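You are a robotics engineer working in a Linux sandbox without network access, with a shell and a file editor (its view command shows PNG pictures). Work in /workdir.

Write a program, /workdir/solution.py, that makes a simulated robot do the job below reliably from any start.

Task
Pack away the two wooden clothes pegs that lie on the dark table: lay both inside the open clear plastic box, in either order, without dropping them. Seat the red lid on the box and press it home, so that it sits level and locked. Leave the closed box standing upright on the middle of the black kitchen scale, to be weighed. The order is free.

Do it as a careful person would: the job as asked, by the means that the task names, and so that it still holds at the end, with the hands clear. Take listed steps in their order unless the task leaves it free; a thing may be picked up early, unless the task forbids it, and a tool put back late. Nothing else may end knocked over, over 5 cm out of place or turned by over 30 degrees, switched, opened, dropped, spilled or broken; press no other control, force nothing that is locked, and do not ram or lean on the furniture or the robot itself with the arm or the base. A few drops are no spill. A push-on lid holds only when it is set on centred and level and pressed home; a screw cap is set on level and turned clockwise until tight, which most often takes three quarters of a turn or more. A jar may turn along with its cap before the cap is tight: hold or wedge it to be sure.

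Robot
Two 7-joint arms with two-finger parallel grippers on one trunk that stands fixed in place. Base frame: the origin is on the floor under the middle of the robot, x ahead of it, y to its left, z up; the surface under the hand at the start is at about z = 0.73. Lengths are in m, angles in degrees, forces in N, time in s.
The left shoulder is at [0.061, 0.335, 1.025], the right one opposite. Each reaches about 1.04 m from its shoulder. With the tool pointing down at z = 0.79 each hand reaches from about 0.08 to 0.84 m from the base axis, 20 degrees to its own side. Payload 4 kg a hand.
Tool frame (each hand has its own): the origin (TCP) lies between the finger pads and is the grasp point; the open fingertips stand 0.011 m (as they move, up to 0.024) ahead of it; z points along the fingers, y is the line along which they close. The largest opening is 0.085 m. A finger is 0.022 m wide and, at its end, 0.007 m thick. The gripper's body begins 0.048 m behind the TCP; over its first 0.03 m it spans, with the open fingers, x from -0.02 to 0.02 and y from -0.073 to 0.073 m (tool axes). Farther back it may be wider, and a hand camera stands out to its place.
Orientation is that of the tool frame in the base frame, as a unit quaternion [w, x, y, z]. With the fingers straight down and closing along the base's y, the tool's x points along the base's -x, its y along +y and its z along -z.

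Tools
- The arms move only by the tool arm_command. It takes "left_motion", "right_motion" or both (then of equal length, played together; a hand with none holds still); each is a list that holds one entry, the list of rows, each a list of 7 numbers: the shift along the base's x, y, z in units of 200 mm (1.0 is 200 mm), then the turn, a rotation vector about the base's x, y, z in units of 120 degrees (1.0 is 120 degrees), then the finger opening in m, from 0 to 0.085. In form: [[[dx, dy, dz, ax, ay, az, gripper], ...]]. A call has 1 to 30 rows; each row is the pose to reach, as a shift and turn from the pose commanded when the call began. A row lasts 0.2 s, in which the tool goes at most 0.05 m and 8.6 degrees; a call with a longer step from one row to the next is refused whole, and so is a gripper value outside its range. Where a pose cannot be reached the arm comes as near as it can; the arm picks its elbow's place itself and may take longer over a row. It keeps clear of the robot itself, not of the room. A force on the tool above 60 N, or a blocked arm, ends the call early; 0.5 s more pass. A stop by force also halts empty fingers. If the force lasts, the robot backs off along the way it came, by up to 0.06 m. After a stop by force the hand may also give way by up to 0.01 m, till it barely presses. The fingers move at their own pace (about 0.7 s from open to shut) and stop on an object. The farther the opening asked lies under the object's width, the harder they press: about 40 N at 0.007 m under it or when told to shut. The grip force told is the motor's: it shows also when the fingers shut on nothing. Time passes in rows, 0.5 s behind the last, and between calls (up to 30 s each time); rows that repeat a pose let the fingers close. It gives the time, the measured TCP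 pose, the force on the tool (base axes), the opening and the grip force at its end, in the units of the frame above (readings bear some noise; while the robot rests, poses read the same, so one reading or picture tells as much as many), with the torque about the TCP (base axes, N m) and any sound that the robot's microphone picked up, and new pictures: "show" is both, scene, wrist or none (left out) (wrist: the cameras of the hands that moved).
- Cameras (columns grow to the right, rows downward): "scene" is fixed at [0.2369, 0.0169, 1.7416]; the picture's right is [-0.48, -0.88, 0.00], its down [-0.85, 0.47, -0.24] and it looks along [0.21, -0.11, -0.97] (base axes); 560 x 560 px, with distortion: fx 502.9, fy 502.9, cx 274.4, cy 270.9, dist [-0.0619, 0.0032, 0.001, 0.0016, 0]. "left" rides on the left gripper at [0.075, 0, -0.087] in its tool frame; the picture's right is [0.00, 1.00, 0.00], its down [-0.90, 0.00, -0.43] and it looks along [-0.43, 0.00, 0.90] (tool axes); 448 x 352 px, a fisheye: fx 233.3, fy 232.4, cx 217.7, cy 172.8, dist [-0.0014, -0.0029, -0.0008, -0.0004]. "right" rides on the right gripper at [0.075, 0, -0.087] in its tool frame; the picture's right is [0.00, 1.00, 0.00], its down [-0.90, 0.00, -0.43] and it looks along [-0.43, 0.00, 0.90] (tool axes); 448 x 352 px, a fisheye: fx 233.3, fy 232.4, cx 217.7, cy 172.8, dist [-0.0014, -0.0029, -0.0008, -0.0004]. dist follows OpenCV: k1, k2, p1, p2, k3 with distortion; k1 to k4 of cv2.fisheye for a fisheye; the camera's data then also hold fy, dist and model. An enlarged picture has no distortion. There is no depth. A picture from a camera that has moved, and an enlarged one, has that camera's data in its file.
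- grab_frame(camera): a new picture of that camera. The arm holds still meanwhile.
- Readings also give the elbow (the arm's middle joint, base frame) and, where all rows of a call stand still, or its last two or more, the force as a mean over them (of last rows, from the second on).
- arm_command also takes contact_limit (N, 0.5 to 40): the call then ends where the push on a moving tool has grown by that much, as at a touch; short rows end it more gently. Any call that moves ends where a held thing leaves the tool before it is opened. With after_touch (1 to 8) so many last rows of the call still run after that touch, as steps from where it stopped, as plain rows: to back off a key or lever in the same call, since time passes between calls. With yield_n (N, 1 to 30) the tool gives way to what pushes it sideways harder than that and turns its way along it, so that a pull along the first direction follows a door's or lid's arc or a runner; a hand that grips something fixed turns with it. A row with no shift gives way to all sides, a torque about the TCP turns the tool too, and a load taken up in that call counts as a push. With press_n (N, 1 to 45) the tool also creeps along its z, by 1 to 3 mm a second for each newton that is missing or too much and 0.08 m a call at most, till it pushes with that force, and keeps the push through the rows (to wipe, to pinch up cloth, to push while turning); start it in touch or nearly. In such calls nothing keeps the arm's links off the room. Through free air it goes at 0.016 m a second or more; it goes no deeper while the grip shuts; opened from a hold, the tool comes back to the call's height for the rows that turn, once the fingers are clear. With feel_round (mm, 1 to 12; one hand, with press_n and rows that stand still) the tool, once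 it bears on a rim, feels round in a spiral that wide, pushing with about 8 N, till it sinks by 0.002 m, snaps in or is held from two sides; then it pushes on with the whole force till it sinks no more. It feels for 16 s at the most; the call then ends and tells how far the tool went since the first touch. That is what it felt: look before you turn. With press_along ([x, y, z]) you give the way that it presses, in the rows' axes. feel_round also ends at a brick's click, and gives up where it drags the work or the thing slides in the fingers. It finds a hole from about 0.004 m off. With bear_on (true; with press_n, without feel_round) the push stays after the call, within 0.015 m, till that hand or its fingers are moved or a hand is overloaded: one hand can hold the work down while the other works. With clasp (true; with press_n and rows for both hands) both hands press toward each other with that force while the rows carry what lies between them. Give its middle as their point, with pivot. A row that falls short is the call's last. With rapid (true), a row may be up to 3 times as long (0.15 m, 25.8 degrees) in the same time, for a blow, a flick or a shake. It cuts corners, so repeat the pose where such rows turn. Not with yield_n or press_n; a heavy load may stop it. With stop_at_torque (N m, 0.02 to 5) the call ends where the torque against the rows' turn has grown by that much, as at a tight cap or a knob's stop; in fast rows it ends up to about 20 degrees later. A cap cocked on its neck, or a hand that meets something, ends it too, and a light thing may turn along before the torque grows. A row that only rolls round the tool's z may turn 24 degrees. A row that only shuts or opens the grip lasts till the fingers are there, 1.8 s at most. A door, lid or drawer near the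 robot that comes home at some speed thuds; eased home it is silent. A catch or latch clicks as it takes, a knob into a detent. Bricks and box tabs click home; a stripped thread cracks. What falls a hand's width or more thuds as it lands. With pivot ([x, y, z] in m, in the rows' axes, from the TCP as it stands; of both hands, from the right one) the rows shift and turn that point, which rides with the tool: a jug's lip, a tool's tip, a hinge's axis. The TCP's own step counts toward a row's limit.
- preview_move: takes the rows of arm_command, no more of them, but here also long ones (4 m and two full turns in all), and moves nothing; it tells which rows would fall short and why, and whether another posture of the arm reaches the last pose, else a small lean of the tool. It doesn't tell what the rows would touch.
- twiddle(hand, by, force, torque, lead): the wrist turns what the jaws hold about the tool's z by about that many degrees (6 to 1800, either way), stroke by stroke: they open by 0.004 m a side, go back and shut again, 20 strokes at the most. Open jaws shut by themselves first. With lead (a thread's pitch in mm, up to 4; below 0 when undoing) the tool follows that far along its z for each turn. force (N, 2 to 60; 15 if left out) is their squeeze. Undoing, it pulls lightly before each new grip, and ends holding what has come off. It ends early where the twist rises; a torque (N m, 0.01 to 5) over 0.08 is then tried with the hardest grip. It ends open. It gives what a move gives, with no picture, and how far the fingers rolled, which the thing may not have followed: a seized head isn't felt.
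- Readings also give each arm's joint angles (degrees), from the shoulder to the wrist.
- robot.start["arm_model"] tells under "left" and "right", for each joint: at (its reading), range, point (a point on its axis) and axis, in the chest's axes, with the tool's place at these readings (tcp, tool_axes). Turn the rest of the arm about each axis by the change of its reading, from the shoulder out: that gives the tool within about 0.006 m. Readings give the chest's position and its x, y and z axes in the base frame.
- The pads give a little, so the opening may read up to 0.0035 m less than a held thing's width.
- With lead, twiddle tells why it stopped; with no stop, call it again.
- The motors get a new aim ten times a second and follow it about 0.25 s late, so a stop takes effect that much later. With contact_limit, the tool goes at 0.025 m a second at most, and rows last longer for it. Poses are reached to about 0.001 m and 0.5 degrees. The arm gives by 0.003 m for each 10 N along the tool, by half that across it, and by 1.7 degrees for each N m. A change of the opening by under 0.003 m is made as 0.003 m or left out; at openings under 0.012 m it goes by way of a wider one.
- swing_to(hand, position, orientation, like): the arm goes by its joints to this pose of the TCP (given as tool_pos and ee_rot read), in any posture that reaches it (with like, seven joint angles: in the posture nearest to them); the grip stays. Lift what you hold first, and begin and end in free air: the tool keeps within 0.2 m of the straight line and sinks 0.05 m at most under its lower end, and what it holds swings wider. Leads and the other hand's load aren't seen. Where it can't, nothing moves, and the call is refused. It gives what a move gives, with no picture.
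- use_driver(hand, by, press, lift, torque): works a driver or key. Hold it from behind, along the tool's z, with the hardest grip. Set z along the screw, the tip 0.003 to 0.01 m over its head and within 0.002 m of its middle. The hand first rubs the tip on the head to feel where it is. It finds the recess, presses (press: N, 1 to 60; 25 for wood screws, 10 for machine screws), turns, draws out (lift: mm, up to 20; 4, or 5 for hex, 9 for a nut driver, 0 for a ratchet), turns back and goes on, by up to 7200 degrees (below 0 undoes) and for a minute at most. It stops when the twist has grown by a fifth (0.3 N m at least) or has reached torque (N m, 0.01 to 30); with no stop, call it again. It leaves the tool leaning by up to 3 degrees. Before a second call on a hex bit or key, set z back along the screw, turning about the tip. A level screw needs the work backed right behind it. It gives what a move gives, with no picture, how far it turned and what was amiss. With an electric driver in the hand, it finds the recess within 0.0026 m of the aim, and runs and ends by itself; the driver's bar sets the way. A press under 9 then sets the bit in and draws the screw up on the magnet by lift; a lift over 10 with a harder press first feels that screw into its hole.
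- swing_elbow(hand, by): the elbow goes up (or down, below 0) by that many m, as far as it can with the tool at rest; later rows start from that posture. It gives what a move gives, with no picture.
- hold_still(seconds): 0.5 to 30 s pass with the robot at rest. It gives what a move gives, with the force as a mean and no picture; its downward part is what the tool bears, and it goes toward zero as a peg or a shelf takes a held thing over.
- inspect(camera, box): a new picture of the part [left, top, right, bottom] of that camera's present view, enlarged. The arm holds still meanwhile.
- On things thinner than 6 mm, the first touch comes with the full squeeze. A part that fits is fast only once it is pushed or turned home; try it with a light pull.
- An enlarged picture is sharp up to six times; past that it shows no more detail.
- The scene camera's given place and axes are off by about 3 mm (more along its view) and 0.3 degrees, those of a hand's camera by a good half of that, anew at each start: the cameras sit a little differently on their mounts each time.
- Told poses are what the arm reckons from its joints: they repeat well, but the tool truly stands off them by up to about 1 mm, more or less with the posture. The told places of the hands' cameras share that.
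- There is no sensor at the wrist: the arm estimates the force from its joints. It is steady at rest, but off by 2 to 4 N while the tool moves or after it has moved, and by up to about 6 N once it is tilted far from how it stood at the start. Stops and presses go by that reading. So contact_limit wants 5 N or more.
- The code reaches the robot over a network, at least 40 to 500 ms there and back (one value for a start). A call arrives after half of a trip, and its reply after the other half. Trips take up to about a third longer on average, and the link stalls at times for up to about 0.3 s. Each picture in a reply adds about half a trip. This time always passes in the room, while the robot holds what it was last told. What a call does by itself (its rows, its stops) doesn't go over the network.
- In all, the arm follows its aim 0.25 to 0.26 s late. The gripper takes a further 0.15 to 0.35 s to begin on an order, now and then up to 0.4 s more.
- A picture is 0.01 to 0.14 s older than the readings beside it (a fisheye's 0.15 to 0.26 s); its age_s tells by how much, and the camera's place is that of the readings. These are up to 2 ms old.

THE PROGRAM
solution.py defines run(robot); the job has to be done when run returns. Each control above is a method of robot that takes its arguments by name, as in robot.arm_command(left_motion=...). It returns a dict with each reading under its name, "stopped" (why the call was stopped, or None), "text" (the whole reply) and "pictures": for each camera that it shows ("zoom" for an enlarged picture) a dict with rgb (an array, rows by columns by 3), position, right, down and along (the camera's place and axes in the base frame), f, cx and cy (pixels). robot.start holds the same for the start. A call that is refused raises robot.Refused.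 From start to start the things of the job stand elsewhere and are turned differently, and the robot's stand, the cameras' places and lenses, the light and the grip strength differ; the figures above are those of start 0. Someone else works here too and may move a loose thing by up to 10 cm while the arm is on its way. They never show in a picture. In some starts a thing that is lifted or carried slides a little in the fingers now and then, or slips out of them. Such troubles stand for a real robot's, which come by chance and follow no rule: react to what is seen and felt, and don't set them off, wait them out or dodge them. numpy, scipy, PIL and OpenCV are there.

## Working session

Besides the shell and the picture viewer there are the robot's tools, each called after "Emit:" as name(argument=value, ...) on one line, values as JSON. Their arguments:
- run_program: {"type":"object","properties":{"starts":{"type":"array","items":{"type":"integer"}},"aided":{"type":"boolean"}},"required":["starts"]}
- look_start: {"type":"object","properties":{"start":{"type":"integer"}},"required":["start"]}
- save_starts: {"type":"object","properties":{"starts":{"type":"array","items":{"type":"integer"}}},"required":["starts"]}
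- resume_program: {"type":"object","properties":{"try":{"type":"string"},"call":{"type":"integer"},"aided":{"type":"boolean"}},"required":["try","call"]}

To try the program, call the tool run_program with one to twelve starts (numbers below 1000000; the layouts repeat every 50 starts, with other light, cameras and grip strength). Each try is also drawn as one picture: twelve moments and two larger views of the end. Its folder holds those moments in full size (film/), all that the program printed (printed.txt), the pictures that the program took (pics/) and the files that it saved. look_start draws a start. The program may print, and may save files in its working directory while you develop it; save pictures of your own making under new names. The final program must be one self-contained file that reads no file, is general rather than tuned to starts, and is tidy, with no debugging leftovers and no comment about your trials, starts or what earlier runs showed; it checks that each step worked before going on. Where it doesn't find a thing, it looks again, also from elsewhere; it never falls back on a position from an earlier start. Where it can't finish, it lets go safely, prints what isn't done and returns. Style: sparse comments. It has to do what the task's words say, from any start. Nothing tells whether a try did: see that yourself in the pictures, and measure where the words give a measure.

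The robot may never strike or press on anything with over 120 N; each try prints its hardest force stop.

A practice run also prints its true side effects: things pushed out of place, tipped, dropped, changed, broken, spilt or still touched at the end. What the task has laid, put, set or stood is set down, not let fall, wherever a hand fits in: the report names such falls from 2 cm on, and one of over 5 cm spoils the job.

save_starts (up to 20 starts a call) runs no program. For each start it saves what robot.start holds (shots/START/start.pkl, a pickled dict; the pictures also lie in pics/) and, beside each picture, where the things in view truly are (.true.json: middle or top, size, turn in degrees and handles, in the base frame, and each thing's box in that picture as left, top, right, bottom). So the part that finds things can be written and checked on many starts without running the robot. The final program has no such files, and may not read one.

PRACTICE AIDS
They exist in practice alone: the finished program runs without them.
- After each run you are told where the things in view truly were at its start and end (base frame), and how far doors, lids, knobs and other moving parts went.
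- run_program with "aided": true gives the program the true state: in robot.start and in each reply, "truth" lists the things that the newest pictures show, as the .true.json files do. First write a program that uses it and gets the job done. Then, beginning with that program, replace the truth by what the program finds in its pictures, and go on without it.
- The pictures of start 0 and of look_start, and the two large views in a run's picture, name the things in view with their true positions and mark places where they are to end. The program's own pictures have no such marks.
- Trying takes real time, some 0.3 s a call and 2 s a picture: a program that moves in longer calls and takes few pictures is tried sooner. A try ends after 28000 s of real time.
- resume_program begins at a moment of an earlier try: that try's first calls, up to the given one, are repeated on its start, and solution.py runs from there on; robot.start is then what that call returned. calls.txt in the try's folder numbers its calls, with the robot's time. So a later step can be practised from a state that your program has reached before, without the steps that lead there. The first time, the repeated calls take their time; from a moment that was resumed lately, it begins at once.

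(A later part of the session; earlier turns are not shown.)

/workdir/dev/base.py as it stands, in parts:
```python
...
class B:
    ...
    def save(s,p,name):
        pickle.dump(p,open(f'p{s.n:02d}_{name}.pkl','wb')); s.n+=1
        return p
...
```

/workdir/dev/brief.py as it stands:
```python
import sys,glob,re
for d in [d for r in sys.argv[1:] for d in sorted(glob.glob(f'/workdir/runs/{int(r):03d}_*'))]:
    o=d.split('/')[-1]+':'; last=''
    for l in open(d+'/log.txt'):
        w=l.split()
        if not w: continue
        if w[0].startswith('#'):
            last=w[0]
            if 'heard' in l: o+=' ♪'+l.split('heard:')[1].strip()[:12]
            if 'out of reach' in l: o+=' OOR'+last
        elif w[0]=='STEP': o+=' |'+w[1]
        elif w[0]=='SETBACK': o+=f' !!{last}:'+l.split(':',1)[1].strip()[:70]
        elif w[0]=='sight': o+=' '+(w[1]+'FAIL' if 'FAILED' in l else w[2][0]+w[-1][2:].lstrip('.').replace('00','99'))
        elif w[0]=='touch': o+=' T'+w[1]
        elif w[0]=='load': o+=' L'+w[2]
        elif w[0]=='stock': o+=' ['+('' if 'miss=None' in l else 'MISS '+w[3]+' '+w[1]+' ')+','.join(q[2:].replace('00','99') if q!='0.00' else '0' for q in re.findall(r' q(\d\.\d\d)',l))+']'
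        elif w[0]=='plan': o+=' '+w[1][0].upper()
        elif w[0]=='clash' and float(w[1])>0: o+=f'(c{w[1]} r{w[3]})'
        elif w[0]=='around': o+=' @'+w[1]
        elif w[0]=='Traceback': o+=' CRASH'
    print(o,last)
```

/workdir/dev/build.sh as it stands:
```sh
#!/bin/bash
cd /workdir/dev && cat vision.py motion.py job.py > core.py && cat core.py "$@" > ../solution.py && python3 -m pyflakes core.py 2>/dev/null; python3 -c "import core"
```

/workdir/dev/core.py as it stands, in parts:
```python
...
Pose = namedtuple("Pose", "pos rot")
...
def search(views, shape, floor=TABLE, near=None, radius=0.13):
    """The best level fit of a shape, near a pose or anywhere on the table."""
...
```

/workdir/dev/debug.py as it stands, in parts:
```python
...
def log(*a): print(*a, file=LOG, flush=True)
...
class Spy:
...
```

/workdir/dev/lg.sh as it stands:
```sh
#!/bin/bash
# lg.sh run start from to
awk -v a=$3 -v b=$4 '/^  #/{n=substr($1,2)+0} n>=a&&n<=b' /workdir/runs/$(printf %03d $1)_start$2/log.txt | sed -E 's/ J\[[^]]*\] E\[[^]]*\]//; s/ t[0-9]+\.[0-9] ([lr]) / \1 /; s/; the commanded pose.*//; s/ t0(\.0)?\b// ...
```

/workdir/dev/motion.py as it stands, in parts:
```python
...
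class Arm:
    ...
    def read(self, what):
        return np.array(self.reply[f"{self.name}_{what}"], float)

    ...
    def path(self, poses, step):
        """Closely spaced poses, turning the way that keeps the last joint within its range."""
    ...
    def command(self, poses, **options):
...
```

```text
truly, parts that move: white spray button slides from 0 (shut) to 5 (open) mm: -0 at the start, -0 to -0 on the way, -0 at the end; pink spray button slides from 0 (shut) to 5 (open) mm: -0 at the start, -0 to -0 on the way, -0 at the end; blue spray button slides from 0 (shut) to 5 (open) mm: -0 at the start, -0 to -0 on the way, -0 at the end; kitchen scale tare button slides from 0 (shut) to 2 (open) mm: -0 at the start, -0 to -0 on the way, -0 at the end; purple spray button slides from 0 (shut) to 5 (open) mm: -0 at the start, -0 to -0 on the way, -0 at the end; green spray button slides from 0 (shut) to 5 (open) mm: -0 at the start, -0 to -0 on the way, -0 at the end; dip tube of the white head turns from -32 (shut) to 32 (open) degrees: -0.1 at the start, -0.1 to -0.1 on the way, -0.1 at the end; dip tube of the green head turns from -32 (shut) to 32 (open) degrees: -0.1 at the start, -0.1 to -0.1 on the way, -0.1 at the end
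Setback: the left hand is empty
Setback: the lid is not home
Done.

start 36: the program ran to its end; ended at 282 s after 164 calls; force stops 0; side effects: none; picture: runs/020_start36/film.png
truly, at the start (base frame, m): clothes peg middle [0.73, 0.045, 0.735], turned 45.0 degrees; kit box middle [0.366, -0.29, 0.76], turned -49.0 degrees; clothes peg middle [0.566, -0.124, 0.735], turned 53.0 degrees; kitchen scale pan top [0.403, -0.02, 0.748], turned -90.0 degrees; white spray button middle [0.612, -0.505, 0.839], slid to -0.0 (shut 0.0, open 0.005); white spray head middle [0.612, -0.505, 0.807], turned 70.0 degrees; white-topped spray bottle middle [0.612, -0.505, 0.777], turned 70.0 degrees; pink spray button middle [0.682, -0.532, 0.837], slid to -0.0 (shut 0.0, open 0.005); pink spray head middle [0.682, -0.532, 0.805], turned -140.0 degrees; purple spray button middle [0.739, -0.523, 0.837], slid to -0.0 (shut 0.0, open 0.005); pink-topped spray bottle middle [0.682, -0.532, 0.776], turned -140.0 degrees; blue spray button middle [0.505, 0.3, 0.837], slid to -0.0 (shut 0.0, open 0.005); purple spray head middle [0.739, -0.523, 0.805], turned -30.0 degrees; blue spray head middle [0.505, 0.3, 0.805], turned 0.0 degrees; green spray button middle [0.615, 0.32, 0.839], slid to -0.0 (shut 0.0, open 0.005); green spray head middle [0.615, 0.32, 0.807], turned -120.0 degrees
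truly, at the end (base frame, m): clothes peg middle [0.383, -0.009, 0.757], turned -134.0 degrees; kit box middle [0.402, -0.01, 0.778], turned -1.0 degrees; clothes peg middle [0.421, -0.01, 0.757], turned 47.0 degrees; kitchen scale pan top [0.403, -0.02, 0.748], turned -90.0 degrees; blue spray button middle [0.505, 0.3, 0.837], slid to -0.0 (shut 0.0, open 0.005); white spray button middle [0.612, -0.505, 0.839], slid to -0.0 (shut 0.0, open 0.005); blue spray head middle [0.505, 0.3, 0.805], turned 0.0 degrees; white spray head middle [0.612, -0.505, 0.807], turned 70.0 degrees; blue-topped spray bottle middle [0.505, 0.3, 0.776], turned 0.0 degrees; green spray button middle [0.615, 0.32, 0.839], slid to -0.0 (shut 0.0, open 0.005); white-topped spray bottle middle [0.612, -0.505, 0.777], turned 70.0 degrees; green spray head middle [0.615, 0.32, 0.807], turned -120.0 degrees; dip tube of the white head middle [0.612, -0.501, 0.756], turned to -0.1 degrees (shut -32.0, open 32.0); pink spray button middle [0.682, -0.532, 0.837], slid to -0.0 (shut 0.0, open 0.005); pink spray head middle [0.682, -0.532, 0.805], turned -140.0 degrees; sponge middle [0.64, 0.47, 0.746]
truly, parts that move: white spray button slides from 0 (shut) to 5 (open) mm: -0 at the start, -0 to -0 on the way, -0 at the end; pink spray button slides from 0 (shut) to 5 (open) mm: -0 at the start, -0 to -0 on the way, -0 at the end; purple spray button slides from 0 (shut) to 5 (open) mm: -0 at the start, -0 to -0 on the way, -0 at the end; blue spray button slides from 0 (shut) to 5 (open) mm: -0 at the start, -0 to -0 on the way, -0 at the end; green spray button slides from 0 (shut) to 5 (open) mm: -0 at the start, -0 to -0 on the way, -0 at the end; kitchen scale tare button slides from 0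 (shut) to 2 (open) mm: -0 at the start, -0 to -0 on the way, -0 at the end; dip tube of the white head turns from -32 (shut) to 32 (open) degrees: -0.1 at the start, -0.1 to -0.1 on the way, -0.1 at the end; dip tube of the blue head turns from -32 (shut) to 32 (open) degrees: -0.1 at the start, -0.1 to -0.1 on the way, -0.1 at the end
Done.

start 38: the program ran to its end; ended at 398 s after 210 calls; force stops 0; side effects: none; picture: runs/020_start38/film.png
truly, at the start (base frame, m): clothes peg middle [0.674, 0.142, 0.735], turned 55.0 degrees; kit box middle [0.502, -0.179, 0.76], turned -25.0 degrees; clothes peg middle [0.891, -0.014, 0.735], turned 80.0 degrees; kitchen scale pan top [0.505, 0.08, 0.748], turned -90.0 degrees; kitchen scale middle [0.487, 0.08, 0.739], turned -90.0 degrees; kitchen scale tare button middle [0.401, 0.025, 0.749], slid to -0.0 (shut 0.0, open 0.002); lid middle [0.31, 0.28, 0.738], turned 180.0 degrees; blue spray button middle [0.607, 0.4, 0.837], slid to -0.0 (shut 0.0, open 0.005); white spray button middle [0.562, -0.405, 0.839], slid to -0.0 (shut 0.0, open 0.005); blue spray head middle [0.607, 0.4, 0.805], turned 0.0 degrees; white spray head middle [0.562, -0.405, 0.807], turned 70.0 degrees; blue-topped spray bottle middle [0.607, 0.4, 0.776], turned 0.0 degrees; pink spray button middle [0.632, -0.432, 0.837], slid to -0.0 (shut 0.0, open 0.005); white-topped spray bottle middle [0.562, -0.405, 0.777], turned 70.0 degrees; pink spray head middle [0.632, -0.432, 0.805], turned -140.0 degrees; dip tube of the white head middle [0.562, -0.401, 0.756], turned to -0.1 degrees (shut -32.0, open 32.0)
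truly, at the end (base frame, m): clothes peg middle [0.487, 0.084, 0.757], turned 48.0 degrees; kit box middle [0.505, 0.082, 0.778], turned -1.0 degrees; clothes peg middle [0.523, 0.081, 0.757], turned 47.0 degrees; kitchen scale pan top [0.505, 0.08, 0.748], turned -90.0 degrees; white spray button middle [0.562, -0.405, 0.839], slid to -0.0 (shut 0.0, open 0.005); white spray head middle [0.562, -0.405, 0.807], turned 70.0 degrees; blue spray button middle [0.607, 0.4, 0.837], slid to -0.0 (shut 0.0, open 0.005); pink spray button middle [0.632, -0.432, 0.837], slid to -0.0 (shut 0.0, open 0.005); white-topped spray bottle middle [0.562, -0.405, 0.777], turned 70.0 degrees; blue spray head middle [0.607, 0.4, 0.805], turned 0.0 degrees; pink spray head middle [0.632, -0.432, 0.805], turned -140.0 degrees; blue-topped spray bottle middle [0.607, 0.4, 0.776], turned 0.0 degrees; pink-topped spray bottle middle [0.632, -0.432, 0.776], turned -140.0 degrees; purple spray button middle [0.689, -0.423, 0.837], slid to -0.0 (shut 0.0, open 0.005); purple spray head middle [0.689, -0.423, 0.805], turned -30.0 degrees; dip tube of the pink head middle [0.635, -0.43, 0.756], turned to -0.1 degrees (shut -32.0, open 32.0)
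truly, parts that move: kitchen scale tare button slides from 0 (shut) to 2 (open) mm: -0 at the start, -0 to -0 on the way, -0 at the end; blue spray button slides from 0 (shut) to 5 (open) mm: -0 at the start, -0 to -0 on the way, -0 at the end; white spray button slides from 0 (shut) to 5 (open) mm: -0 at the start, -0 to -0 on the way, -0 at the end; pink spray button slides from 0 (shut) to 5 (open) mm: -0 at the start, -0 to -0 on the way, -0 at the end; dip tube of the white head turns from -32 (shut) to 32 (open) degrees: -0.1 at the start, -0.1 to -0.1 on the way, -0.1 at the end; green spray button slides from 0 (shut) to 5 (open) mm: -0 at the start, -0 to -0 on the way, -0 at the end; purple spray button slides from 0 (shut) to 5 (open) mm: -0 at the start, -0 to -0 on the way, -0 at the end; dip tube of the green head turns from -32 (shut) to 32 (open) degrees: -0.1 at the start, -0.1 to -0.1 on the way, -0.1 at the end
Setback: a thing is not where it was
Done.
```

```bash
cd /workdir/dev && python3 brief.py 20 | sed -E 's/ \[[0-9,]*\]//g; s/ [bpls][0-9]{2}//g'
```

```text
020_start21: |calibrate |place_box @v8 R T0.1 |pack_peg @v16 R R T0.0 |pack_peg @v23 R T-0.6 L1.08 |pack_peg @v32 R T2.9 L2.03 |seat_lid @v41 L(c1.78 r0.012) T-0.3 T0.7 |press_lid T-0.1 ♪snap |None #191
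020_start22: |calibrate |place_box @v8 R T-0.7 |pack_peg @v16 R T6.0 L1.21 |pack_peg @v25 R R T0.0 |pack_peg @v32 R T-1.1 L2.27 |seat_lid @v41 L(c1.20 r0.013) T-0.2 T-1.2 |press_lid ♪snap stopped T-0.1 |None #190
020_start25: [MISS scale v0 ] |calibrate |place_box @v9 R T0.7 |pack_peg @v17 L T-1.1 L0.95 |pack_peg @v26 L T-1.4 L1.68 |seat_lid @v35 L(c0.69 r0.015) T0.6 T-0.1 |press_lid T0.5 ♪snap |None #171
020_start29: |calibrate |place_box @v8 R T-0.0 |pack_peg @v16 R v18FAIL !!#64:a thing is not where it was |pack_peg @v22 L T4.0 L0.99 |pack_peg @v31 R T-0.8 L1.99 |seat_lid @v40 L(c1.78 r0.012) T-0.3 T-1.3 ♪snap |press_lid T0.4 |None #184
020_start30: |calibrate |place_box @v8 R T0.1 |pack_peg @v16 R T7.0 L0.98 |pack_peg @v25 R T-1.6 L2.01 |seat_lid @v34 L(c1.78 r0.012) T0.2 T-0.5 |press_lid T-0.8 ♪snap |None #165
020_start31: |calibrate |place_box @v8 R T-0.3 |pack_peg @v16 L L T-0.0 |pack_peg @v23 R T-0.9 L1.01 |pack_peg @v32 R T-0.9 L2.05 |seat_lid @v41 L(c1.62 r0.012) T0.4 T-0.0 ♪snap |press_lid T0.7 |None #192
020_start32: |calibrate |place_box @v8 R(c16.16 r-0.003) T-0.2 |pack_peg @v16 L L T-0.5 |pack_peg @v23 L T-0.5 L1.07 |pack_peg @v32 R T-0.9 L2.33 |seat_lid @v41 L(c0.69 r0.015) T0.0 T0.3 |press_lid T-0.1 ♪snap |None #190
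020_start33: |calibrate |place_box @v8 R v10FAIL !!#35:a thing is not where it was |place_box @v14 R T-0.0 |pack_peg @v22 R T-0.4 L1.18 |pack_peg @v31 L T6.6 L2.17 |seat_lid @v40 L(c3.34 r0.012) T0.0 T3.0 |press_lid T0.0 ♪snap |None #185
020_start34: |calibrate |place_box @v8 R(c0.78 r0.015) T-1.1 |pack_peg @v16 R R T-0.1 |pack_peg @v23 R T-1.6 L0.98 |pack_peg @v32 R T-0.9 L2.01 |seat_lid @v41 L(c1.62 r0.012) T0.6 T-0.4 |press_lid T0.7 ♪snap |None #190
020_start35: |calibrate |place_box @v8 R T-0.4 |pack_peg @v16 L T-1.0 L1.06 |pack_peg @v25 R R T0.0 |pack_peg @v32 R T-1.1 L2.20 |seat_lid @v41 L(c1.89 r0.012) T0.1 !!#176:the left hand is empty |press_lid !!#183:the lid is not home |remove_lid L(c0.69 r0.015) T-0.6 T0.7 |count_pegs L1.86 |seat_lid @v58 L(c1.89 r0.012) T-0.0 T0.8 |press_lid T-0.0 ♪snap |place_box @v70 L T-0.9 T-0.7 |None #291
020_start36: |calibrate |place_box @v8 R(c0.37 r0.017) T5.6 |pack_peg @v16 L T8.2 L1.06 |pack_peg @v25 R T-1.4 L2.17 |seat_lid @v34 L(c1.32 r0.013) T-0.2 T-0.1 ♪snap |press_lid T-0.4 |None #163
020_start38: |calibrate |place_box @v8 R T0.0 |pack_peg @v16 R v18FAIL !!#62:a thing is not where it was |pack_peg @v22 L T-1.7 L1.06 |pack_peg @v31 R R T-0.3 |pack_peg @v38 R T-1.0 L1.85 |seat_lid @v47 L(c0.69 r0.015) T0.2 T-0.3 |press_lid T-0.2 ♪snap |None #209
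```

```bash
cd /workdir/dev && ./lg.sh 20 35 160 186 260; echo; ./lg.sh 20 36 38 52 260
```

```text
 #161 l n10 [0.3612, 0.2365, 0.7737] [-0.1 -0.2 -0.1] F[0 0 0] w0.0381
 #162 l n16 [0.3611, 0.2365, 0.7657] [-0.2 -0.2 -0.1] F[-1 0 1] w0.0381 stopped in row 10 (left hand): TOUCH
 #163 l n9 [0.3612, 0.2365, 0.7656] [-0.2 -0.2 -0.1] F[0 0 1] w0.0381 stopped in row 4 (left hand): TOUCH
 touch 0.1 z=0.7656
 #164 l n1 [0.36, 0.2374, 0.7666] [-0.1 -0.2 -0.1] F[-1 0 0] w0.0381
 TRUE peg[0.43, 0.08, 0.757] y47.0 box[0.412, 0.08, 0.778] y178.0 peg[0.393, 0.081, 0.757] y49.0 lid[0.36, 0.28, 0.738] y180.0
 sight v44 lid [0.3608 0.2797 0.7293] y-0.4.6 q1.00
 #167 l n3 [0.3605, 0.2371, 0.7673] [-0.1 -0.1 -0.1] F[0 0 4] w0.0118
 #168 l n11 [0.4121, 0.144, 0.859] [-1.6 -0.1 -0.1] F[1 0 0] w0.0118
 TRUE peg[0.43, 0.08, 0.757] y47.0 box[0.412, 0.08, 0.778] y178.0 peg[0.393, 0.081, 0.757] y49.0 lid[0.413, 0.187, 0.83] y178.0
 sight v45 lid [0.4139 0.1866 0.8218] y-1.8.6 q0.83
 sight v45 box [0.4118 0.0805 0.7485] y-1.6.5 q0.93
 #171 l n6 [0.4106, 0.0372, 0.8589] [-1.6 -0.1 0.6] F[ 1 1 -2] w0.0118
 TRUE peg[0.43, 0.08, 0.757] y47.0 box[0.412, 0.08, 0.778] y178.0 peg[0.393, 0.081, 0.757] y49.0 lid[0.412, 0.081, 0.831] y178.0 t1
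 sight v46 lid [0.4124 0.08 0.8223] y-1.8.1 q0.83
 #174 l n22 [0.4109, 0.0381, 0.8412] [-1.0 0.1 4.1] F[1 1 0] w0.0118
 #175 l n2 [0.4107, 0.0393, 0.8427] [-1.6 0.1 0.8] F[ 0 -1 2] w0.0118
 #176 l n14 [0.4106, 0.0403, 0.8353] [-1.0 -0.3 0.2] F[0 0 0] w0.0 stopped in row 7 (left hand): the held thing left the tool
SETBACK <run_path>.Setback: the left hand is empty
 #177 l n3 [0.4108, 0.0402, 0.8688] [-1.1 -0.3 0.2] F[ 0 0 -1] w0.0 stopped in row 3 (left hand): the held thing left the tool
 #178 l n16 [0.35, 0.5106, 1.0501] [-0.2 0.0 -0.2] F[0 0 0] w0.0
 TRUE peg[0.431, 0.089, 0.757] y47.0 box[0.412, 0.09, 0.778] y179.0 peg[0.393, 0.09, 0.757] y49.0
 stock v47 miss=None scale [0.392 0.0792 0.73 ] y-0.6 q0.70 box [0.4106 0.0731 0.748 ] y-0.6 lid [0.4106 0.0731 0.8 ] y-0.6 q0.91 pegs [] packed 2
STEP press_lid
 #180 l n15 [0.4105, 0.1019, 0.93] [-90.2 -0.0 0.3] F[0 0 0] w0.0851
 TRUE peg[0.431, 0.089, 0.757] y47.0 box[0.412, 0.09, 0.778] y179.0 peg[0.393, 0.09, 0.757] y49.0 lid[0.412, 0.072, 0.813] y179.0 t12
 sight v48 lid [0.4117 0.0743 0.8043] y-0.5 t10.6 q0.99
 #183 l n4 [0.4106, 0.1022, 0.9907] [-90.2 -0.0 0.3] F[0 1 0] w0.0851
SETBACK <run_path>.Setback: the lid is not home
 #184 l n15 [0.3502, 0.5108, 1.0494] [-0.1 0.1 -0.2] F[ 0 2 -1] w0.0851
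 TRUE peg[0.431, 0.089, 0.757] y47.0 box[0.412, 0.09, 0.778] y179.0 peg[0.393, 0.09, 0.757] y49.0
 stock v49 miss=None scale [0.392 0.0791 0.73 ] y-0.6 q0.67 box [0.4105 0.0731 0.748 ] y-0.7 lid [0.4105 0.0731 0.8 ] y-0.7 q0.93 pegs [] packed 2
STEP remove_lid
 plan left cost 0.41 hold [-0. -0.043 0.0375] [ -0. 0. 180.] open 0.038 goal [0.3609 0.2797 0.73 ] y-0.1
 clash 0.69 room 0.015
 #186 l n15 [0.41, 0.0295, 0.947] [-0.6 -0.1 0.1] F[ 0 1 -1] w0.0381
 TRUE peg[0.431, 0.089, 0.757] y47.0 box[0.412, 0.09, 0.778] y179.0 peg[0.393, 0.09, 0.757] y49.0 lid[0.412, 0.072, 0.813] y179.0 t12
 sight v50 lid [0.4122 0.0739 0.8042] y-1.1 t7.1 q1.00

 #39 r n3 [0.397, -0.2624, 0.7958] [-49.0 2.0 -3.3] F[ 0 -2 2] w0.0072
 #40 r n17 [0.4023, 0.023, 0.8279] [0.2 0.2 -6.1] F[ 0 -1 -1] w0.0072
 TRUE peg[0.73, 0.045, 0.735] y45.0 box[0.402, -0.019, 0.794] y0.0 t2 peg[0.566, -0.124, 0.735] y53.0 lid[0.36, 0.18, 0.738] y180.0
 sight v12 box [ 0.4009 -0.0183 0.7644] y180.0 t1.9 q0.78
 #43 r n1 [0.4007, 0.0229, 0.8204] [0.6 -0.1 -6.0] F[ 1 -1 0] w0.0072
 #44 r n19 [0.4015, 0.0235, 0.8137] [0.6 0.5 -6.3] F[ 0 -2 1] w0.0072 stopped in row 9 (right hand): TOUCH
 #45 r n14 [0.401, 0.0239, 0.8136] [0.5 0.4 -6.1] F[ 1 -2 1] w0.0072 stopped in row 5 (right hand): TOUCH
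 touch 5.6 z=0.8136
 #46 r n3 [0.4009, 0.0235, 0.8149] [0.5 -0.1 -6.2] F[0 0 0] w0.0272
 #47 r n4 [0.4013, 0.023, 0.8856] [0.5 -0.0 -6.2] F[ 0 -2 -1] w0.0272
 #48 r n15 [0.3498, -0.4298, 1.0497] [0.0 -0.0 0.3] F[-1 0 -1] w0.0272
 TRUE peg[0.73, 0.045, 0.735] y45.0 box[0.401, -0.02, 0.778] y-1.0 peg[0.566, -0.124, 0.735] y53.0
 stock v13 miss=None scale [ 0.384 -0.0195 0.73 ] y0.5 q0.66 box [ 0.401 -0.0207 0.748 ] y-0.9 q0.82 lid [0.36 0.1787 0.73 ] y-0.2 q1.00 pegs ['[0.7298 0.0458 0.73 ] y44.3 q0.89', '[ 0.5648 -0.123 0.73 ] y52.8 q0.87'] packed 0
STEP pack_peg
 #50 l n15 [0.6836, 0.1638, 0.9897] [-23.3 12.9 -0.0] F[-1 0 -1] w0.0852
 TRUE peg[0.73, 0.045, 0.735] y45.0 box[0.401, -0.02, 0.778] y-1.0 peg[0.566, -0.124, 0.735] y53.0
```

```bash
cd /workdir/dev && ./lg.sh 20 36 138 164 260; echo; grep -n "SETBACK" ../runs/017_start8/log.txt; grep -B12 -A8 "SETBACK" ../runs/017_start8/log.txt | head -30 | sed -E 's/ J\[[^]]*\] E\[[^]]*\]//' | cut -c1-260; sed -n '170,180p' ../runs/020_start35/calls.txt
```

```text
 #138 l n11 [0.4021, 0.0446, 0.859] [-1.4 -0.1 -0.1] F[-2 -1 0] w0.012
 TRUE peg[0.384, -0.019, 0.757] y-133.0 box[0.402, -0.02, 0.778] y-1.0 peg[0.421, -0.02, 0.757] y47.0 lid[0.403, 0.087, 0.83] y179.0 t1
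 sight v38 lid [0.4021 0.0867 0.8219] y-1.4.7 q0.82
 sight v38 box [ 0.3996 -0.0187 0.749 ] y-1.2.8 q0.90
 #141 l n6 [0.3996, -0.0625, 0.8587] [-0.7 0.3 0.3] F[-1 -1 1] w0.012
 TRUE peg[0.384, -0.019, 0.757] y-133.0 box[0.402, -0.02, 0.778] y-1.0 peg[0.421, -0.02, 0.757] y47.0 lid[0.401, -0.02, 0.831] y180.0
 sight v39 lid [ 0.3998 -0.0196 0.8227] y-1.0.4 q0.83
 #144 l n22 [0.4003, -0.0601, 0.8428] [-0.8 0.3 1.8] F[-1 -1 2] w0.012
 #145 l n1 [0.3997, -0.0592, 0.84] [-0.8 0.8 0.3] F[ 0 -2 0] w0.012
 #146 l n11 [0.3998, -0.0599, 0.8372] [-0.8 0.8 0.0] F[ 0 -2 2] w0.012 stopped in row 6 (left hand): TOUCH
 #147 l n9 [0.3996, -0.0593, 0.837] [-0.8 0.8 -0.1] F[ 0 -2 2] w0.012 stopped in row 5 (left hand): TOUCH
 touch -0.1 z=0.837
 #148 l n3 [0.3994, -0.0585, 0.837] [-0.8 0.8 0.0] F[ 0 -1 0] w0.024
 #149 l n4 [0.399, -0.0588, 0.9074] [-0.7 0.9 -0.1] F[-2 -1 0] w0.024 heard: snap
 #150 l n17 [0.3497, 0.5099, 1.0502] [-0.3 -0.0 0.2] F[ 0 -1 0] w0.024
 TRUE peg[0.382, -0.009, 0.757] y-134.0 box[0.401, -0.01, 0.778] y-1.0 peg[0.42, -0.01, 0.757] y47.0
 stock v40 miss=None scale [ 0.3843 -0.0193 0.73 ] y0.6 q0.64 box [ 0.3994 -0.0112 0.748 ] y-1.8 lid [ 0.3994 -0.0112 0.8 ] y-1.8 q1.00 pegs [] packed 2
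STEP press_lid
 #152 r n14 [0.3982, -0.0409, 0.9305] [88.4 -0.3 -0.0] F[-1 -2 -1] w0.0852
 TRUE lid[0.401, -0.011, 0.809] y179.0
 sight v41 lid [ 0.4016 -0.0104 0.8008] y-1.4.9 q1.00
 #155 r n2 [0.4019, -0.0111, 0.8664] [88.4 -0.2 -0.0] F[ 0 -1 -2] w0.0
 TRUE lid[0.401, -0.011, 0.809] y179.0
 sight v42 lid [ 0.4016 -0.0101 0.8003] y-1.3.3 q0.99
 #158 r n8 [0.4017, -0.0107, 0.8452] [88.4 -0.2 -0.0] F[-1 -2 0] w0.0
 #159 r n16 [0.4015, -0.0106, 0.8366] [88.4 -0.2 -0.1] F[0 0 2] w0.0 stopped in row 11 (right hand): TOUCH
 #160 r n9 [0.4014, -0.0106, 0.8366] [88.4 -0.2 -0.1] F[ 0 -1 1] w0.0 stopped in row 4 (right hand): TOUCH
 touch -0.4 z=0.8366
 #161 r n12 [0.402, -0.0097, 0.8364] [88.3 0.0 -0.3] F[-3 -4 20] w0.0
 #162 r n4 [0.402, -0.0106, 0.8865] [88.2 -0.1 -0.1] F[ 0 -2 -1] w0.0
 #163 r n15 [0.3496, -0.4298, 1.0505] [-0.2 0.0 -0.2] F[0 0 0] w0.0
 TRUE
 stock v43 miss=None scale [ 0.3842 -0.0195 0.73 ] y0.5 q0.64 box [ 0.4001 -0.0105 0.748 ] y-1.6 lid [ 0.4001 -0.0105 0.8 ] y-1.6 q1.00 pegs [] packed 2
STEP None
cpu 33.389835374

146:SETBACK <run_path>.Setback: the left hand is empty
157:SETBACK <run_path>.Setback: the lid is not home
  #98 t205.8 l n3 [0.3606, 0.1863, 0.7675] [0.0 -0.0 0.2] F[-1  0  1] w0.0121
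  #99 t209.6 l n16 [0.5538, 0.0951, 0.8586] [-1.9 0.2 0.0] F[-3  0 -1] w0.0121
     TRUE peg[0.573, 0.034, 0.757] y-134.0 t0 box[0.552, 0.032, 0.778] y-1.0 t0 peg[0.532, 0.034, 0.757] y50.0 t0 lid[0.556, 0.138, 0.83] y178.0 t0
   sight v29 lid [0.5556 0.1375 0.8206] y-2.2 t1.1 q0.82
   sight v29 box [0.5527 0.0313 0.7468] y-1.4 t0.6 q0.90
      => [0.5524 0.0319 0.7474] y-1.6 t0.0 q0.90
  #102 t213.1 l n6 [0.5521, -0.0106, 0.8584] [-1.3 -0.2 0.6] F[-1  0  1] w0.0121
     TRUE peg[0.573, 0.034, 0.757] y-134.0 t0 box[0.552, 0.032, 0.778] y-1.0 t0 peg[0.532, 0.034, 0.757] y50.0 t0 lid[0.552, 0.032, 0.831] y179.0 t1
   sight v30 lid [0.552  0.0314 0.8218] y-1.5 t0.4 q0.83
  #105 t219.7 l n22 [0.5524, -0.0093, 0.843] [-1.3 -0.1 2.5] F[-2 -2  3] w0.0121
  #106 t220.4 l n1 [0.5523, -0.0071, 0.8426] [-1.3 -0.0 0.9] F[-1 -2  4] w0.0121
  #107 t222.8 l n14 [0.5519, -0.0079, 0.8339] [-1.3 -0.6 0.6] F[ 0 -1  2] w0.0 stopped in row 8 (left hand): the held thing left the tool; the commanded pose is now the measured one
SETBACK <run_path>.Setback: the left hand is empty
  #108 t223.8 l n3 [0.5523, -0.0084, 0.8724] [-1.3 -0.5 0.5] F[-2  1 -1] w0.0 stopped in row 3 (left hand): the held thing left the tool; the commanded pose is now the measured one
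  #109 t228.1 l n18 [0.3493, 0.5103, 1.05] [0.1 -0.1 0.1] F[-2 -1  0] w0.0
     TRUE peg[0.574, 0.047, 0.757] y-133.0 t0 box[0.553, 0.045, 0.778] y-1.0 t0 peg[0.532, 0.046, 0.757] y50.0 t0
 stock v31 miss=None scale [0.5339 0.0293 0.73  ] y0.0 t0.0 q0.72 box [0.5529 0.0257 0.748 ] y-1.2 t0.0 lid [0.5529 0.0257 0.8   ] y-1.2 t0.0 q0.91 pegs [] packed 2
STEP press_lid
  #111 t234.3 l n15 [0.5542, 0.0552, 0.9304] [-91.5 -0.2 -0.2] F[-3  0  1] w0.0849
     TRUE peg[0.574, 0.047, 0.757] y-133.0 t0 box[0.553, 0.045, 0.778] y-1.0 t0 peg[0.532, 0.046, 0.757] y50.0 t0 lid[0.553, 0.025, 0.812] y179.0 t13
   sight v32 lid [0.5533 0.0268 0.8041] y-1.2 t11.3 q1.00
      => [0.5533 0.0268 0.8041] y-1.2 t11.3 q1.00
  #114 t236.9 l n3 [0.554, 0.0555, 0.9903] [-91.5 -0.0 0.0] F[-2  0 -1] w0.0849
SETBACK <run_path>.Setback: the lid is not home
  #115 t240.6 l n15 [0.3499, 0.5102, 1.0497] [0.0 0.3 -0.2] F[-2 -2  1] w0.0849
     TRUE peg[0.574, 0.047, 0.757] y-133.0 t0 box[0.553, 0.045, 0.778] y-1.0 t0 peg[0.532, 0.046, 0.757] y50.0 t0
 stock v33 miss=None scale [0.5339 0.0295 0.73  ] y0.2 t0.0 q0.70 box [0.5525 0.0258 0.748 ] y-1.8 t0.0 lid [0.5525 0.0258 0.8   ] y-1.8 t0.0 q0.94 pegs [] packed 2
STEP remove_lid
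  plan left cost 0.23 hold [-0.     -0.043   0.0375] [ -0.   0. 180.] open 0.038 goal [0.3607 0.2295 0.73  ] y-0.0 t0.0
  #117 t246.6 l n17 [0.5515, -0.0177, 0.947] [-1.5 -0.3 0.3] F[-2  2  0] w0.0375
170 348.6 s grab_frame
171 351.2 s arm_command
172 352.5 s hold_still
173 352.8 s grab_frame
174 358.3 s arm_command
175 359.5 s arm_command
176 362.0 s arm_command
177 363.2 s arm_command
178 367.2 s arm_command
179 367.5 s grab_frame
180 373.9 s arm_command
```

```bash
cd /workdir/dev && cat > x2.py <<'EOF'


def run(robot):
    robot = Spy(robot)
    arm = Arm(robot, "left", 1)
    arm.grip = 0.0
    p = arm.pose
    goal = Pose(np.array([0.4106, 0.0403, 0.8375 - 0.01]), p.rot)
    arm.command(arm.path([goal], 0.0012), contact_limit=5)
    for cam in ("left", "scene"):
        robot.grab_frame(camera=cam)
    robot.inspect(camera="left", box=[120, 130, 320, 330])
    print(open("log.txt").read())
EOF
./build.sh debug.py x2.py
```

```text
(no output)
```

Emit:
resume_program(try="020_start35", call=175, aided=true)

```text
start 35: the program ran to its end; ended at 363 s after 4 calls; force stops 0; side effects: kit box/cap is still touched; picture: runs/021_start35/film.png
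truly, at the start (base frame, m): clothes peg middle [0.772, -0.074, 0.735], turned 81.0 degrees; kit box middle [0.433, -0.235, 0.76], turned 128.0 degrees; clothes peg middle [0.681, 0.046, 0.735], turned 48.0 degrees; kitchen scale pan top [0.411, 0.08, 0.748], turned -90.0 degrees; white spray button middle [0.612, -0.405, 0.839], slid to -0.0 (shut 0.0, open 0.005); white spray head middle [0.612, -0.405, 0.807], turned 70.0 degrees; kitchen scale middle [0.393, 0.08, 0.739], turned -90.0 degrees; pink spray button middle [0.682, -0.432, 0.837], slid to -0.0 (shut 0.0, open 0.005); white-topped spray bottle middle [0.612, -0.405, 0.777], turned 70.0 degrees; pink spray head middle [0.682, -0.432, 0.805], turned -140.0 degrees; blue spray button middle [0.513, 0.4, 0.837], slid to -0.0 (shut 0.0, open 0.005); kitchen scale tare button middle [0.307, 0.025, 0.749], slid to -0.0 (shut 0.0, open 0.002); purple spray button middle [0.739, -0.423, 0.837], slid to -0.0 (shut 0.0, open 0.005); lid middle [0.36, 0.28, 0.738], turned 180.0 degrees; blue spray head middle [0.513, 0.4, 0.805], turned 0.0 degrees; purple spray head middle [0.739, -0.423, 0.805], turned -30.0 degrees
truly, at the end (base frame, m): kit box middle [0.412, 0.092, 0.778], turned 179.0 degrees; kitchen scale pan top [0.411, 0.08, 0.748], turned -90.0 degrees; lid middle [0.41, 0.069, 0.816], turned -178.0 degrees; kitchen scale middle [0.393, 0.08, 0.739], turned -90.0 degrees; kitchen scale tare button middle [0.307, 0.025, 0.749], slid to -0.0 (shut 0.0, open 0.002); white spray button middle [0.612, -0.405, 0.839], slid to -0.0 (shut 0.0, open 0.005); white spray head middle [0.612, -0.405, 0.807], turned 70.0 degrees; blue-topped spray bottle middle [0.513, 0.4, 0.776], turned 0.0 degrees;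 white-topped spray bottle middle [0.612, -0.405, 0.777], turned 70.0 degrees; dip tube of the white head middle [0.612, -0.401, 0.756], turned to -0.1 degrees (shut -32.0, open 32.0); pink spray button middle [0.682, -0.432, 0.837], slid to -0.0 (shut 0.0, open 0.005); pink spray head middle [0.682, -0.432, 0.805], turned -140.0 degrees; pink-topped spray bottle middle [0.682, -0.432, 0.776], turned -140.0 degrees; purple spray button middle [0.739, -0.423, 0.837], slid to -0.0 (shut 0.0, open 0.005); dip tube of the pink head middle [0.685, -0.43, 0.756], turned to -0.1 degrees (shut -32.0, open 32.0)
truly, parts that move: white spray button slides from 0 (shut) to 5 (open) mm: -0 at the start, -0 to -0 on the way, -0 at the end; pink spray button slides from 0 (shut) to 5 (open) mm: -0 at the start, -0 to -0 on the way, -0 at the end; blue spray button slides from 0 (shut) to 5 (open) mm: -0 at the start, -0 to -0 on the way, -0 at the end; kitchen scale tare button slides from 0 (shut) to 2 (open) mm: -0 at the start, -0 to -0 on the way, -0 at the end; purple spray button slides from 0 (shut) to 5 (open) mm: -0 at the start, -0 to -0 on the way, -0 at the end; green spray button slides from 0 (shut) to 5 (open) mm: -0 at the start, -0 to -0 on the way, -0 at the end; dip tube of the green head turns from -32 (shut) to 32 (open) degrees: -0.1 at the start, -0.1 to -0.1 on the way, -0.1 at the end; flip lid of the solution bottle turns from 0 (shut) to 150 (open) degrees: -0 at the start, -0 to -0 on the way, -0 at the end
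  #1 t361.5 l n13 [0.4106, 0.0402, 0.8341] [-1.4 -0.0 0.5] F[0 0 2] w0.0 J[ 41  35   2 102  -1  44 -37] E[0.24 0.18 1.37] stopped in row 7 (left hand): the held thing left the tool; the commanded pose is now the measured one
     TRUE peg[0.43, 0.091, 0.757] y47.0 t0 box[0.412, 0.092, 0.778] y179.0 t0 peg[0.393, 0.092, 0.757] y49.0 t0 lid[0.41, 0.069, 0.817] y-178.0 t24
     TRUE peg[0.43, 0.091, 0.757] y47.0 t0 box[0.412, 0.092, 0.778] y179.0 t0 peg[0.393, 0.092, 0.757] y49.0 t0 lid[0.41, 0.069, 0.817] y-178.0 t24
```

```bash
cd /workdir/runs/021_start35 && ls . pics film && python3 -c "
from PIL import Image
import glob
fs=sorted(glob.glob('pics/*.png'))
print(fs)
fl=sorted(glob.glob('film/*'))
ims=[Image.open(f).convert('RGB') for f in fs[-3:][::2]+fl[-2:]]
print([i.size for i in ims])
ims=[i.resize((int(i.width*440/i.height),440)) for i in ims]
W=sum(i.width for i in ims)
o=Image.new('RGB',(W,440));x=0
for i in ims:o.paste(i,(x,0));x+=i.width
o.save('/workdir/dev/m.png')"
```

```text
.:
calls.txt
film
film.png
log.txt
pics
printed.txt
solution.py

film:
00_0s.png
01_17s.png
02_46s.png
03_65s.png
04_92s.png
05_112s.png
06_143s.png
07_171s.png
08_221s.png
09_263s.png
10_330s.png
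11_363s.png

pics:
214_left.json
214_left.png
215_scene.json
215_scene.png
216_zoom.json
216_zoom.png
['pics/214_left.png', 'pics/215_scene.png', 'pics/216_zoom.png']
[(448, 352), (448, 448), (640, 400), (640, 400)]
```

View /workdir/dev/m.png

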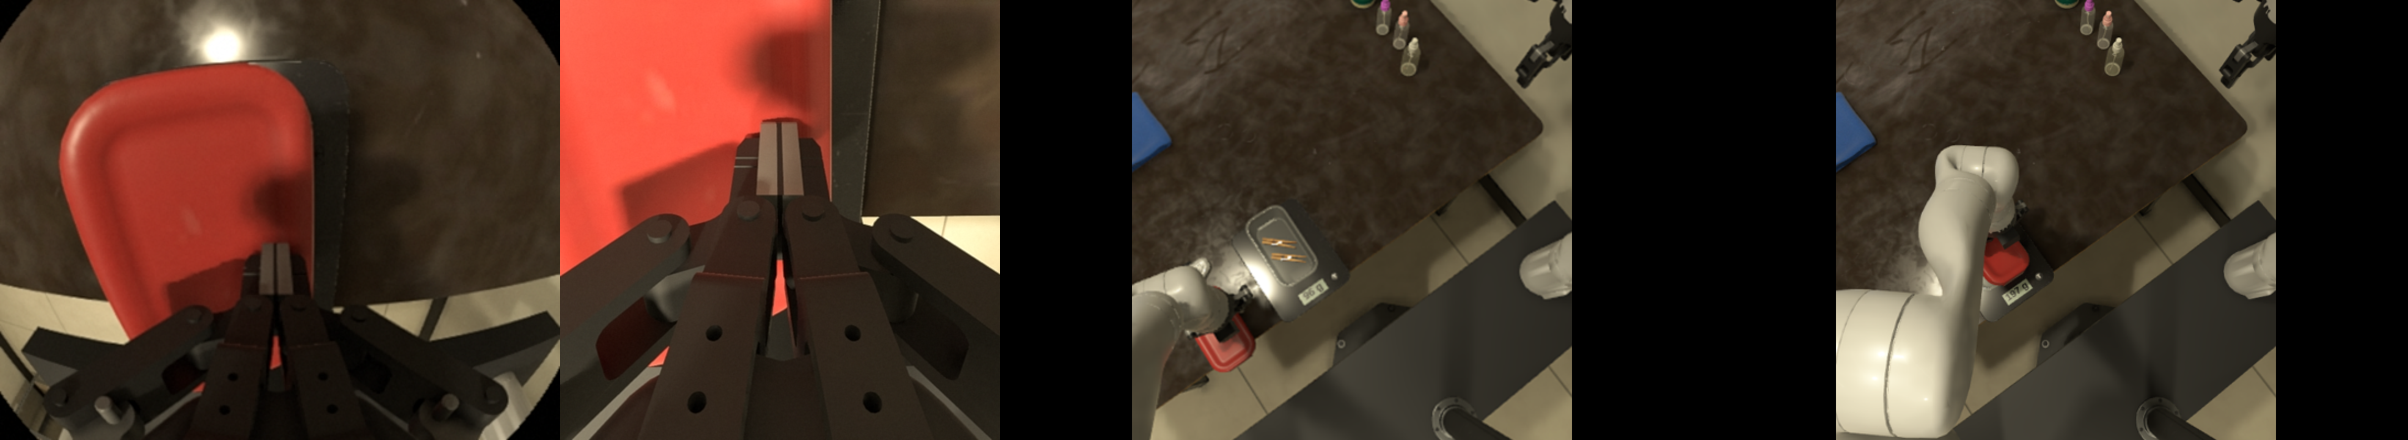

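```bash
cd /workdir/dev && cat ed.py && ./lg.sh 20 33 160 176 220 && python3 - <<'EOF'
import glob,re
# height of seat touch relative to grab height, and of press touch
out=[]
for d in sorted(glob.glob('/workdir/runs/01[679]_*')+glob.glob('/workdir/runs/020_*')):
    step=None;grab=None;row=[]
    for l in open(d+'/log.txt'):
        w=l.split()
        if not w: continue
        if w[0]=='STEP': step=w[1]; grab=None; nt=0
        if step=='seat_lid' and w[0].startswith('#'):
            m=re.search(r'\[([-\d.]+), ([-\d.]+), ([-\d.]+)\].* w([\d.]+)',l)
            if m and grab is None and 0.009<float(m[4])<0.014: grab=float(m[3])
        if w[0]=='touch' and step=='seat_lid' and grab: row.append((round((float(w[2][2:])-grab-0.07)*1e3,1),float(w[1])))
        if w[0]=='touch' and step=='press_lid': row.append(float(w[1]))
    out.append(row)
print(out)
EOF
```

```text
def sub(f,a,b):
    s=open(f).read(); assert s.count(a)==1,(f,a,s.count(a)); open(f,'w').write(s.replace(a,b))
 #160 l n1 [0.5468, -0.0347, 0.8596] [-0.6 0.0 -0.1] F[ 2 0 -2] w0.0122
 TRUE peg[0.564, 0.029, 0.757] y49.0 box[0.549, 0.031, 0.778] y180.0 peg[0.531, 0.032, 0.757] y-132.0 lid[0.546, -0.078, 0.831] y179.0
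 sight v44 lid [ 0.5459 -0.0788 0.823 ] y-0.4.6 q0.85
 sight v44 box [0.547 0.0287 0.7487] y-0.1.6 q0.82
 #163 l n6 [0.5482, 0.0734, 0.8592] [-0.2 0.2 -0.3] F[ 1 0 -4] w0.0122
 TRUE peg[0.564, 0.029, 0.757] y49.0 box[0.549, 0.031, 0.778] y180.0 peg[0.531, 0.032, 0.757] y-132.0 lid[0.549, 0.03, 0.83] y180.0 t1
 sight v45 lid [0.5483 0.0293 0.8219] y0.1.4 q0.85
 #166 l n22 [0.5477, 0.0712, 0.8415] [-0.6 0.5 -2.7] F[ 2 1 -3] w0.0122
 #167 l n1 [0.5476, 0.0699, 0.8418] [0.0 0.3 -1.1] F[4 1 0] w0.0122
 #168 l n13 [0.5478, 0.0707, 0.8394] [0.0 0.1 -1.1] F[ 1 2 -1] w0.0122 stopped in row 5 (left hand): TOUCH
 #169 l n11 [0.5474, 0.07, 0.8396] [-0.5 0.5 -0.7] F[ 2 0 -2] w0.0122 stopped in row 4 (left hand): TOUCH
 touch 3.0 z=0.8396
 #170 l n3 [0.547, 0.07, 0.8408] [-0.5 -0.2 -0.5] F[ 3 0 -3] w0.0239
 #171 l n4 [0.5465, 0.0702, 0.9104] [-0.5 -0.2 -0.5] F[ 3 1 -4] w0.0239
 #172 l n15 [0.3501, 0.5108, 1.0505] [0.1 -0.2 -0.2] F[ 3 -2 -4] w0.0239
 TRUE peg[0.562, 0.024, 0.757] y48.0 box[0.547, 0.026, 0.778] y179.0 peg[0.53, 0.028, 0.757] y-133.0
 stock v46 miss=None scale [0.5279 0.0296 0.73 ] y0.2 q0.69 box [0.5456 0.0272 0.748 ] y0.1 lid [0.5456 0.0272 0.8 ] y0.1 q0.97 pegs [] packed 2
STEP press_lid
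 #174 l n15 [0.5463, 0.0567, 0.9291] [-90.0 0.1 0.1] F[ 0 0 -3] w0.0851
 TRUE peg[0.562, 0.024, 0.757] y48.0 box[0.547, 0.026, 0.778] y179.0 peg[0.53, 0.028, 0.757] y-133.0 lid[0.546, 0.027, 0.812] y179.0 t4
 sight v47 lid [0.5467 0.0263 0.8036] y-0.3 t3.0 q1.00
[[(0.3, 0.4), 0.3], [(-0.0, -0.1), -0.8], [(0.6, -0.4), -0.0], [(0.5, 0.0), -0.0], [(0.2, 0.5), -0.2], [(0.3, -0.4), 0.2], [(0.2, 0.3), 0.2], [(0.3, 0.7), 0.4], [(-0.1, 0.1), 0.1], [(0.0, -0.3), -0.0], [(0.1, -0.9), 0.1], [(-0.1, -0.1), -0.2], [(0.1, 0.7), 0.1], [(0.0, -0.1), 0.2], [(0.2, -0.8), -0.2], [(-0.2, -0.9), -0.4], [(1.0, 1.1), 0.1], [(0.2, 1.0), -0.1], [(0.2, 0.3), 0.2], [(0.0, 0.2), -0.6], [(-0.1, 0.3), -0.6], [(0.3, 0.7), -0.1], [(0.1, 0.1), -0.4], [(0.1, 0.5), 0.1], [(-0.0, -0.4), -0.3], [(0.1, -0.8), -0.3], [(0.0, 0.7), -0.1], [(0.0, -1.2), -0.1], [(0.2, -0.1), 0.5], [(0.1, -1.3), 0.4], [(0.2, -0.5), -0.8], [(0.5, -0.0), 0.7], [(0.9, 0.3), -0.1], [(2.2, 3.0), 0.0], [(0.2, -0.4), 0.7], [(0.9, 0.8), -0.0], [(-0.1, -0.1), -0.4], [(-0.1, -0.3), -0.2]]
```

```bash
cd /workdir/dev && cat > x2.py <<'EOF'


def run(robot):
    robot = Spy(robot)
    arm = Arm(robot, "left", 1)
    arm.grip = 0.0
    robot.grab_frame(camera="left")
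    for i in range(8):
        r = robot.arm_command(left_motion=[[[0,0,-0.0025,0,0,0,0],[0,0,-0.005,0,0,0,0]]])
        robot.grab_frame(camera="left")
    import re
    print(re.sub(r"peg\[[^]]*\] y\S+ t\d+|J\[[^]]*\] E\[[^]]*\]", "", open("log.txt").read()))
EOF
./build.sh debug.py x2.py
```

```text
(no output)
```

Emit:
resume_program(try="020_start35", call=175, aided=true)

```text
start 35: the program ran to its end; ended at 374 s after 17 calls; force stops 0; side effects: kit box/cap is still touched; picture: runs/022_start35/film.png
truly, at the start (base frame, m): clothes peg middle [0.772, -0.074, 0.735], turned 81.0 degrees; kit box middle [0.433, -0.235, 0.76], turned 128.0 degrees; clothes peg middle [0.681, 0.046, 0.735], turned 48.0 degrees; kitchen scale pan top [0.411, 0.08, 0.748], turned -90.0 degrees; white spray button middle [0.612, -0.405, 0.839], slid to -0.0 (shut 0.0, open 0.005); white spray head middle [0.612, -0.405, 0.807], turned 70.0 degrees; kitchen scale middle [0.393, 0.08, 0.739], turned -90.0 degrees; pink spray button middle [0.682, -0.432, 0.837], slid to -0.0 (shut 0.0, open 0.005); white-topped spray bottle middle [0.612, -0.405, 0.777], turned 70.0 degrees; pink spray head middle [0.682, -0.432, 0.805], turned -140.0 degrees; blue spray button middle [0.513, 0.4, 0.837], slid to -0.0 (shut 0.0, open 0.005); kitchen scale tare button middle [0.307, 0.025, 0.749], slid to -0.0 (shut 0.0, open 0.002); purple spray button middle [0.739, -0.423, 0.837], slid to -0.0 (shut 0.0, open 0.005); lid middle [0.36, 0.28, 0.738], turned 180.0 degrees; blue spray head middle [0.513, 0.4, 0.805], turned 0.0 degrees; purple spray head middle [0.739, -0.423, 0.805], turned -30.0 degrees
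truly, at the end (base frame, m): clothes peg middle [0.431, 0.087, 0.757], turned 47.0 degrees; kit box middle [0.412, 0.086, 0.778], turned 178.0 degrees; clothes peg middle [0.393, 0.088, 0.757], turned 49.0 degrees; kitchen scale pan top [0.411, 0.08, 0.748], turned -90.0 degrees; lid middle [0.412, 0.071, 0.813], turned 179.0 degrees; kitchen scale middle [0.393, 0.08, 0.739], turned -90.0 degrees; kitchen scale tare button middle [0.307, 0.025, 0.749], slid to -0.0 (shut 0.0, open 0.002); white spray button middle [0.612, -0.405, 0.839], slid to -0.0 (shut 0.0, open 0.005); white spray head middle [0.612, -0.405, 0.807], turned 70.0 degrees; blue spray head middle [0.513, 0.4, 0.805], turned 0.0 degrees; blue-topped spray bottle middle [0.513, 0.4, 0.776], turned 0.0 degrees; white-topped spray bottle middle [0.612, -0.405, 0.777], turned 70.0 degrees; dip tube of the white head middle [0.612, -0.401, 0.756], turned to -0.1 degrees (shut -32.0, open 32.0); pink spray button middle [0.682, -0.432, 0.837], slid to -0.0 (shut 0.0, open 0.005); pink spray head middle [0.682, -0.432, 0.805], turned -140.0 degrees; pink-topped spray bottle middle [0.682, -0.432, 0.776], turned -140.0 degrees
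truly, parts that move: white spray button slides from 0 (shut) to 5 (open) mm: -0 at the start, -0 to -0 on the way, -0 at the end; pink spray button slides from 0 (shut) to 5 (open) mm: -0 at the start, -0 to -0 on the way, -0 at the end; blue spray button slides from 0 (shut) to 5 (open) mm: -0 at the start, -0 to -0 on the way, -0 at the end; kitchen scale tare button slides from 0 (shut) to 2 (open) mm: -0 at the start, -0 to -0 on the way, -0 at the end; purple spray button slides from 0 (shut) to 5 (open) mm: -0 at the start, -0 to -0 on the way, -0 at the end; dip tube of the white head turns from -32 (shut) to 32 (open) degrees: -0.1 at the start, -0.1 to -0.1 on the way, -0.1 at the end
     TRUE  box[0.412, 0.084, 0.778] y179.0 t0  lid[0.412, 0.083, 0.816] y178.0 t3
  #2 t361.2 l n2 [0.4109, 0.0394, 0.842] [-1.5 -0.0 0.8] F[0 0 2] w0.0118 
     TRUE  box[0.412, 0.084, 0.778] y179.0 t0  lid[0.412, 0.083, 0.816] y178.0 t4
  #4 t362.9 l n2 [0.4104, 0.0393, 0.8412] [-1.5 -0.0 0.8] F[0 0 3] w0.0118 
     TRUE  box[0.412, 0.085, 0.778] y179.0 t0  lid[0.412, 0.083, 0.815] y178.0 t5
  #6 t364.5 l n2 [0.4105, 0.0393, 0.8401] [-1.6 -0.0 0.8] F[ 0 -2  4] w0.0118 
     TRUE  box[0.412, 0.085, 0.778] y179.0 t0  lid[0.412, 0.083, 0.815] y178.0 t6
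  #8 t366.2 l n2 [0.4108, 0.0394, 0.8395] [-1.5 -0.0 0.9] F[0 0 4] w0.0118 
     TRUE  box[0.412, 0.085, 0.778] y179.0 t0  lid[0.412, 0.083, 0.815] y178.0 t6
  #10 t368.1 l n2 [0.4105, 0.0399, 0.8358] [-1.4 -0.1 0.6] F[0 0 1] w0.0  stopped in row 2 (left hand): the held thing left the tool; the commanded pose is now the measured one
     TRUE  box[0.412, 0.086, 0.778] y178.0 t0  lid[0.411, 0.072, 0.813] y179.0 t11
  #12 t369.9 l n2 [0.4106, 0.0398, 0.8356] [-1.5 -0.1 0.6] F[0 0 2] w0.0  stopped in row 2 (left hand): the held thing left the tool; the commanded pose is now the measured one
     TRUE  box[0.412, 0.086, 0.778] y178.0 t0  lid[0.412, 0.072, 0.813] y179.0 t11
  #14 t371.5 l n2 [0.4107, 0.0397, 0.8356] [-1.5 -0.1 0.6] F[0 0 3] w0.0 
     TRUE  box[0.412, 0.086, 0.778] y178.0 t0  lid[0.412, 0.071, 0.813] y179.0 t11
  #16 t373.2 l n2 [0.4107, 0.0396, 0.8353] [-1.5 -0.0 0.6] F[0 0 5] w0.0 
     TRUE  box[0.412, 0.086, 0.778] y178.0 t0  lid[0.412, 0.071, 0.813] y179.0 t11
```

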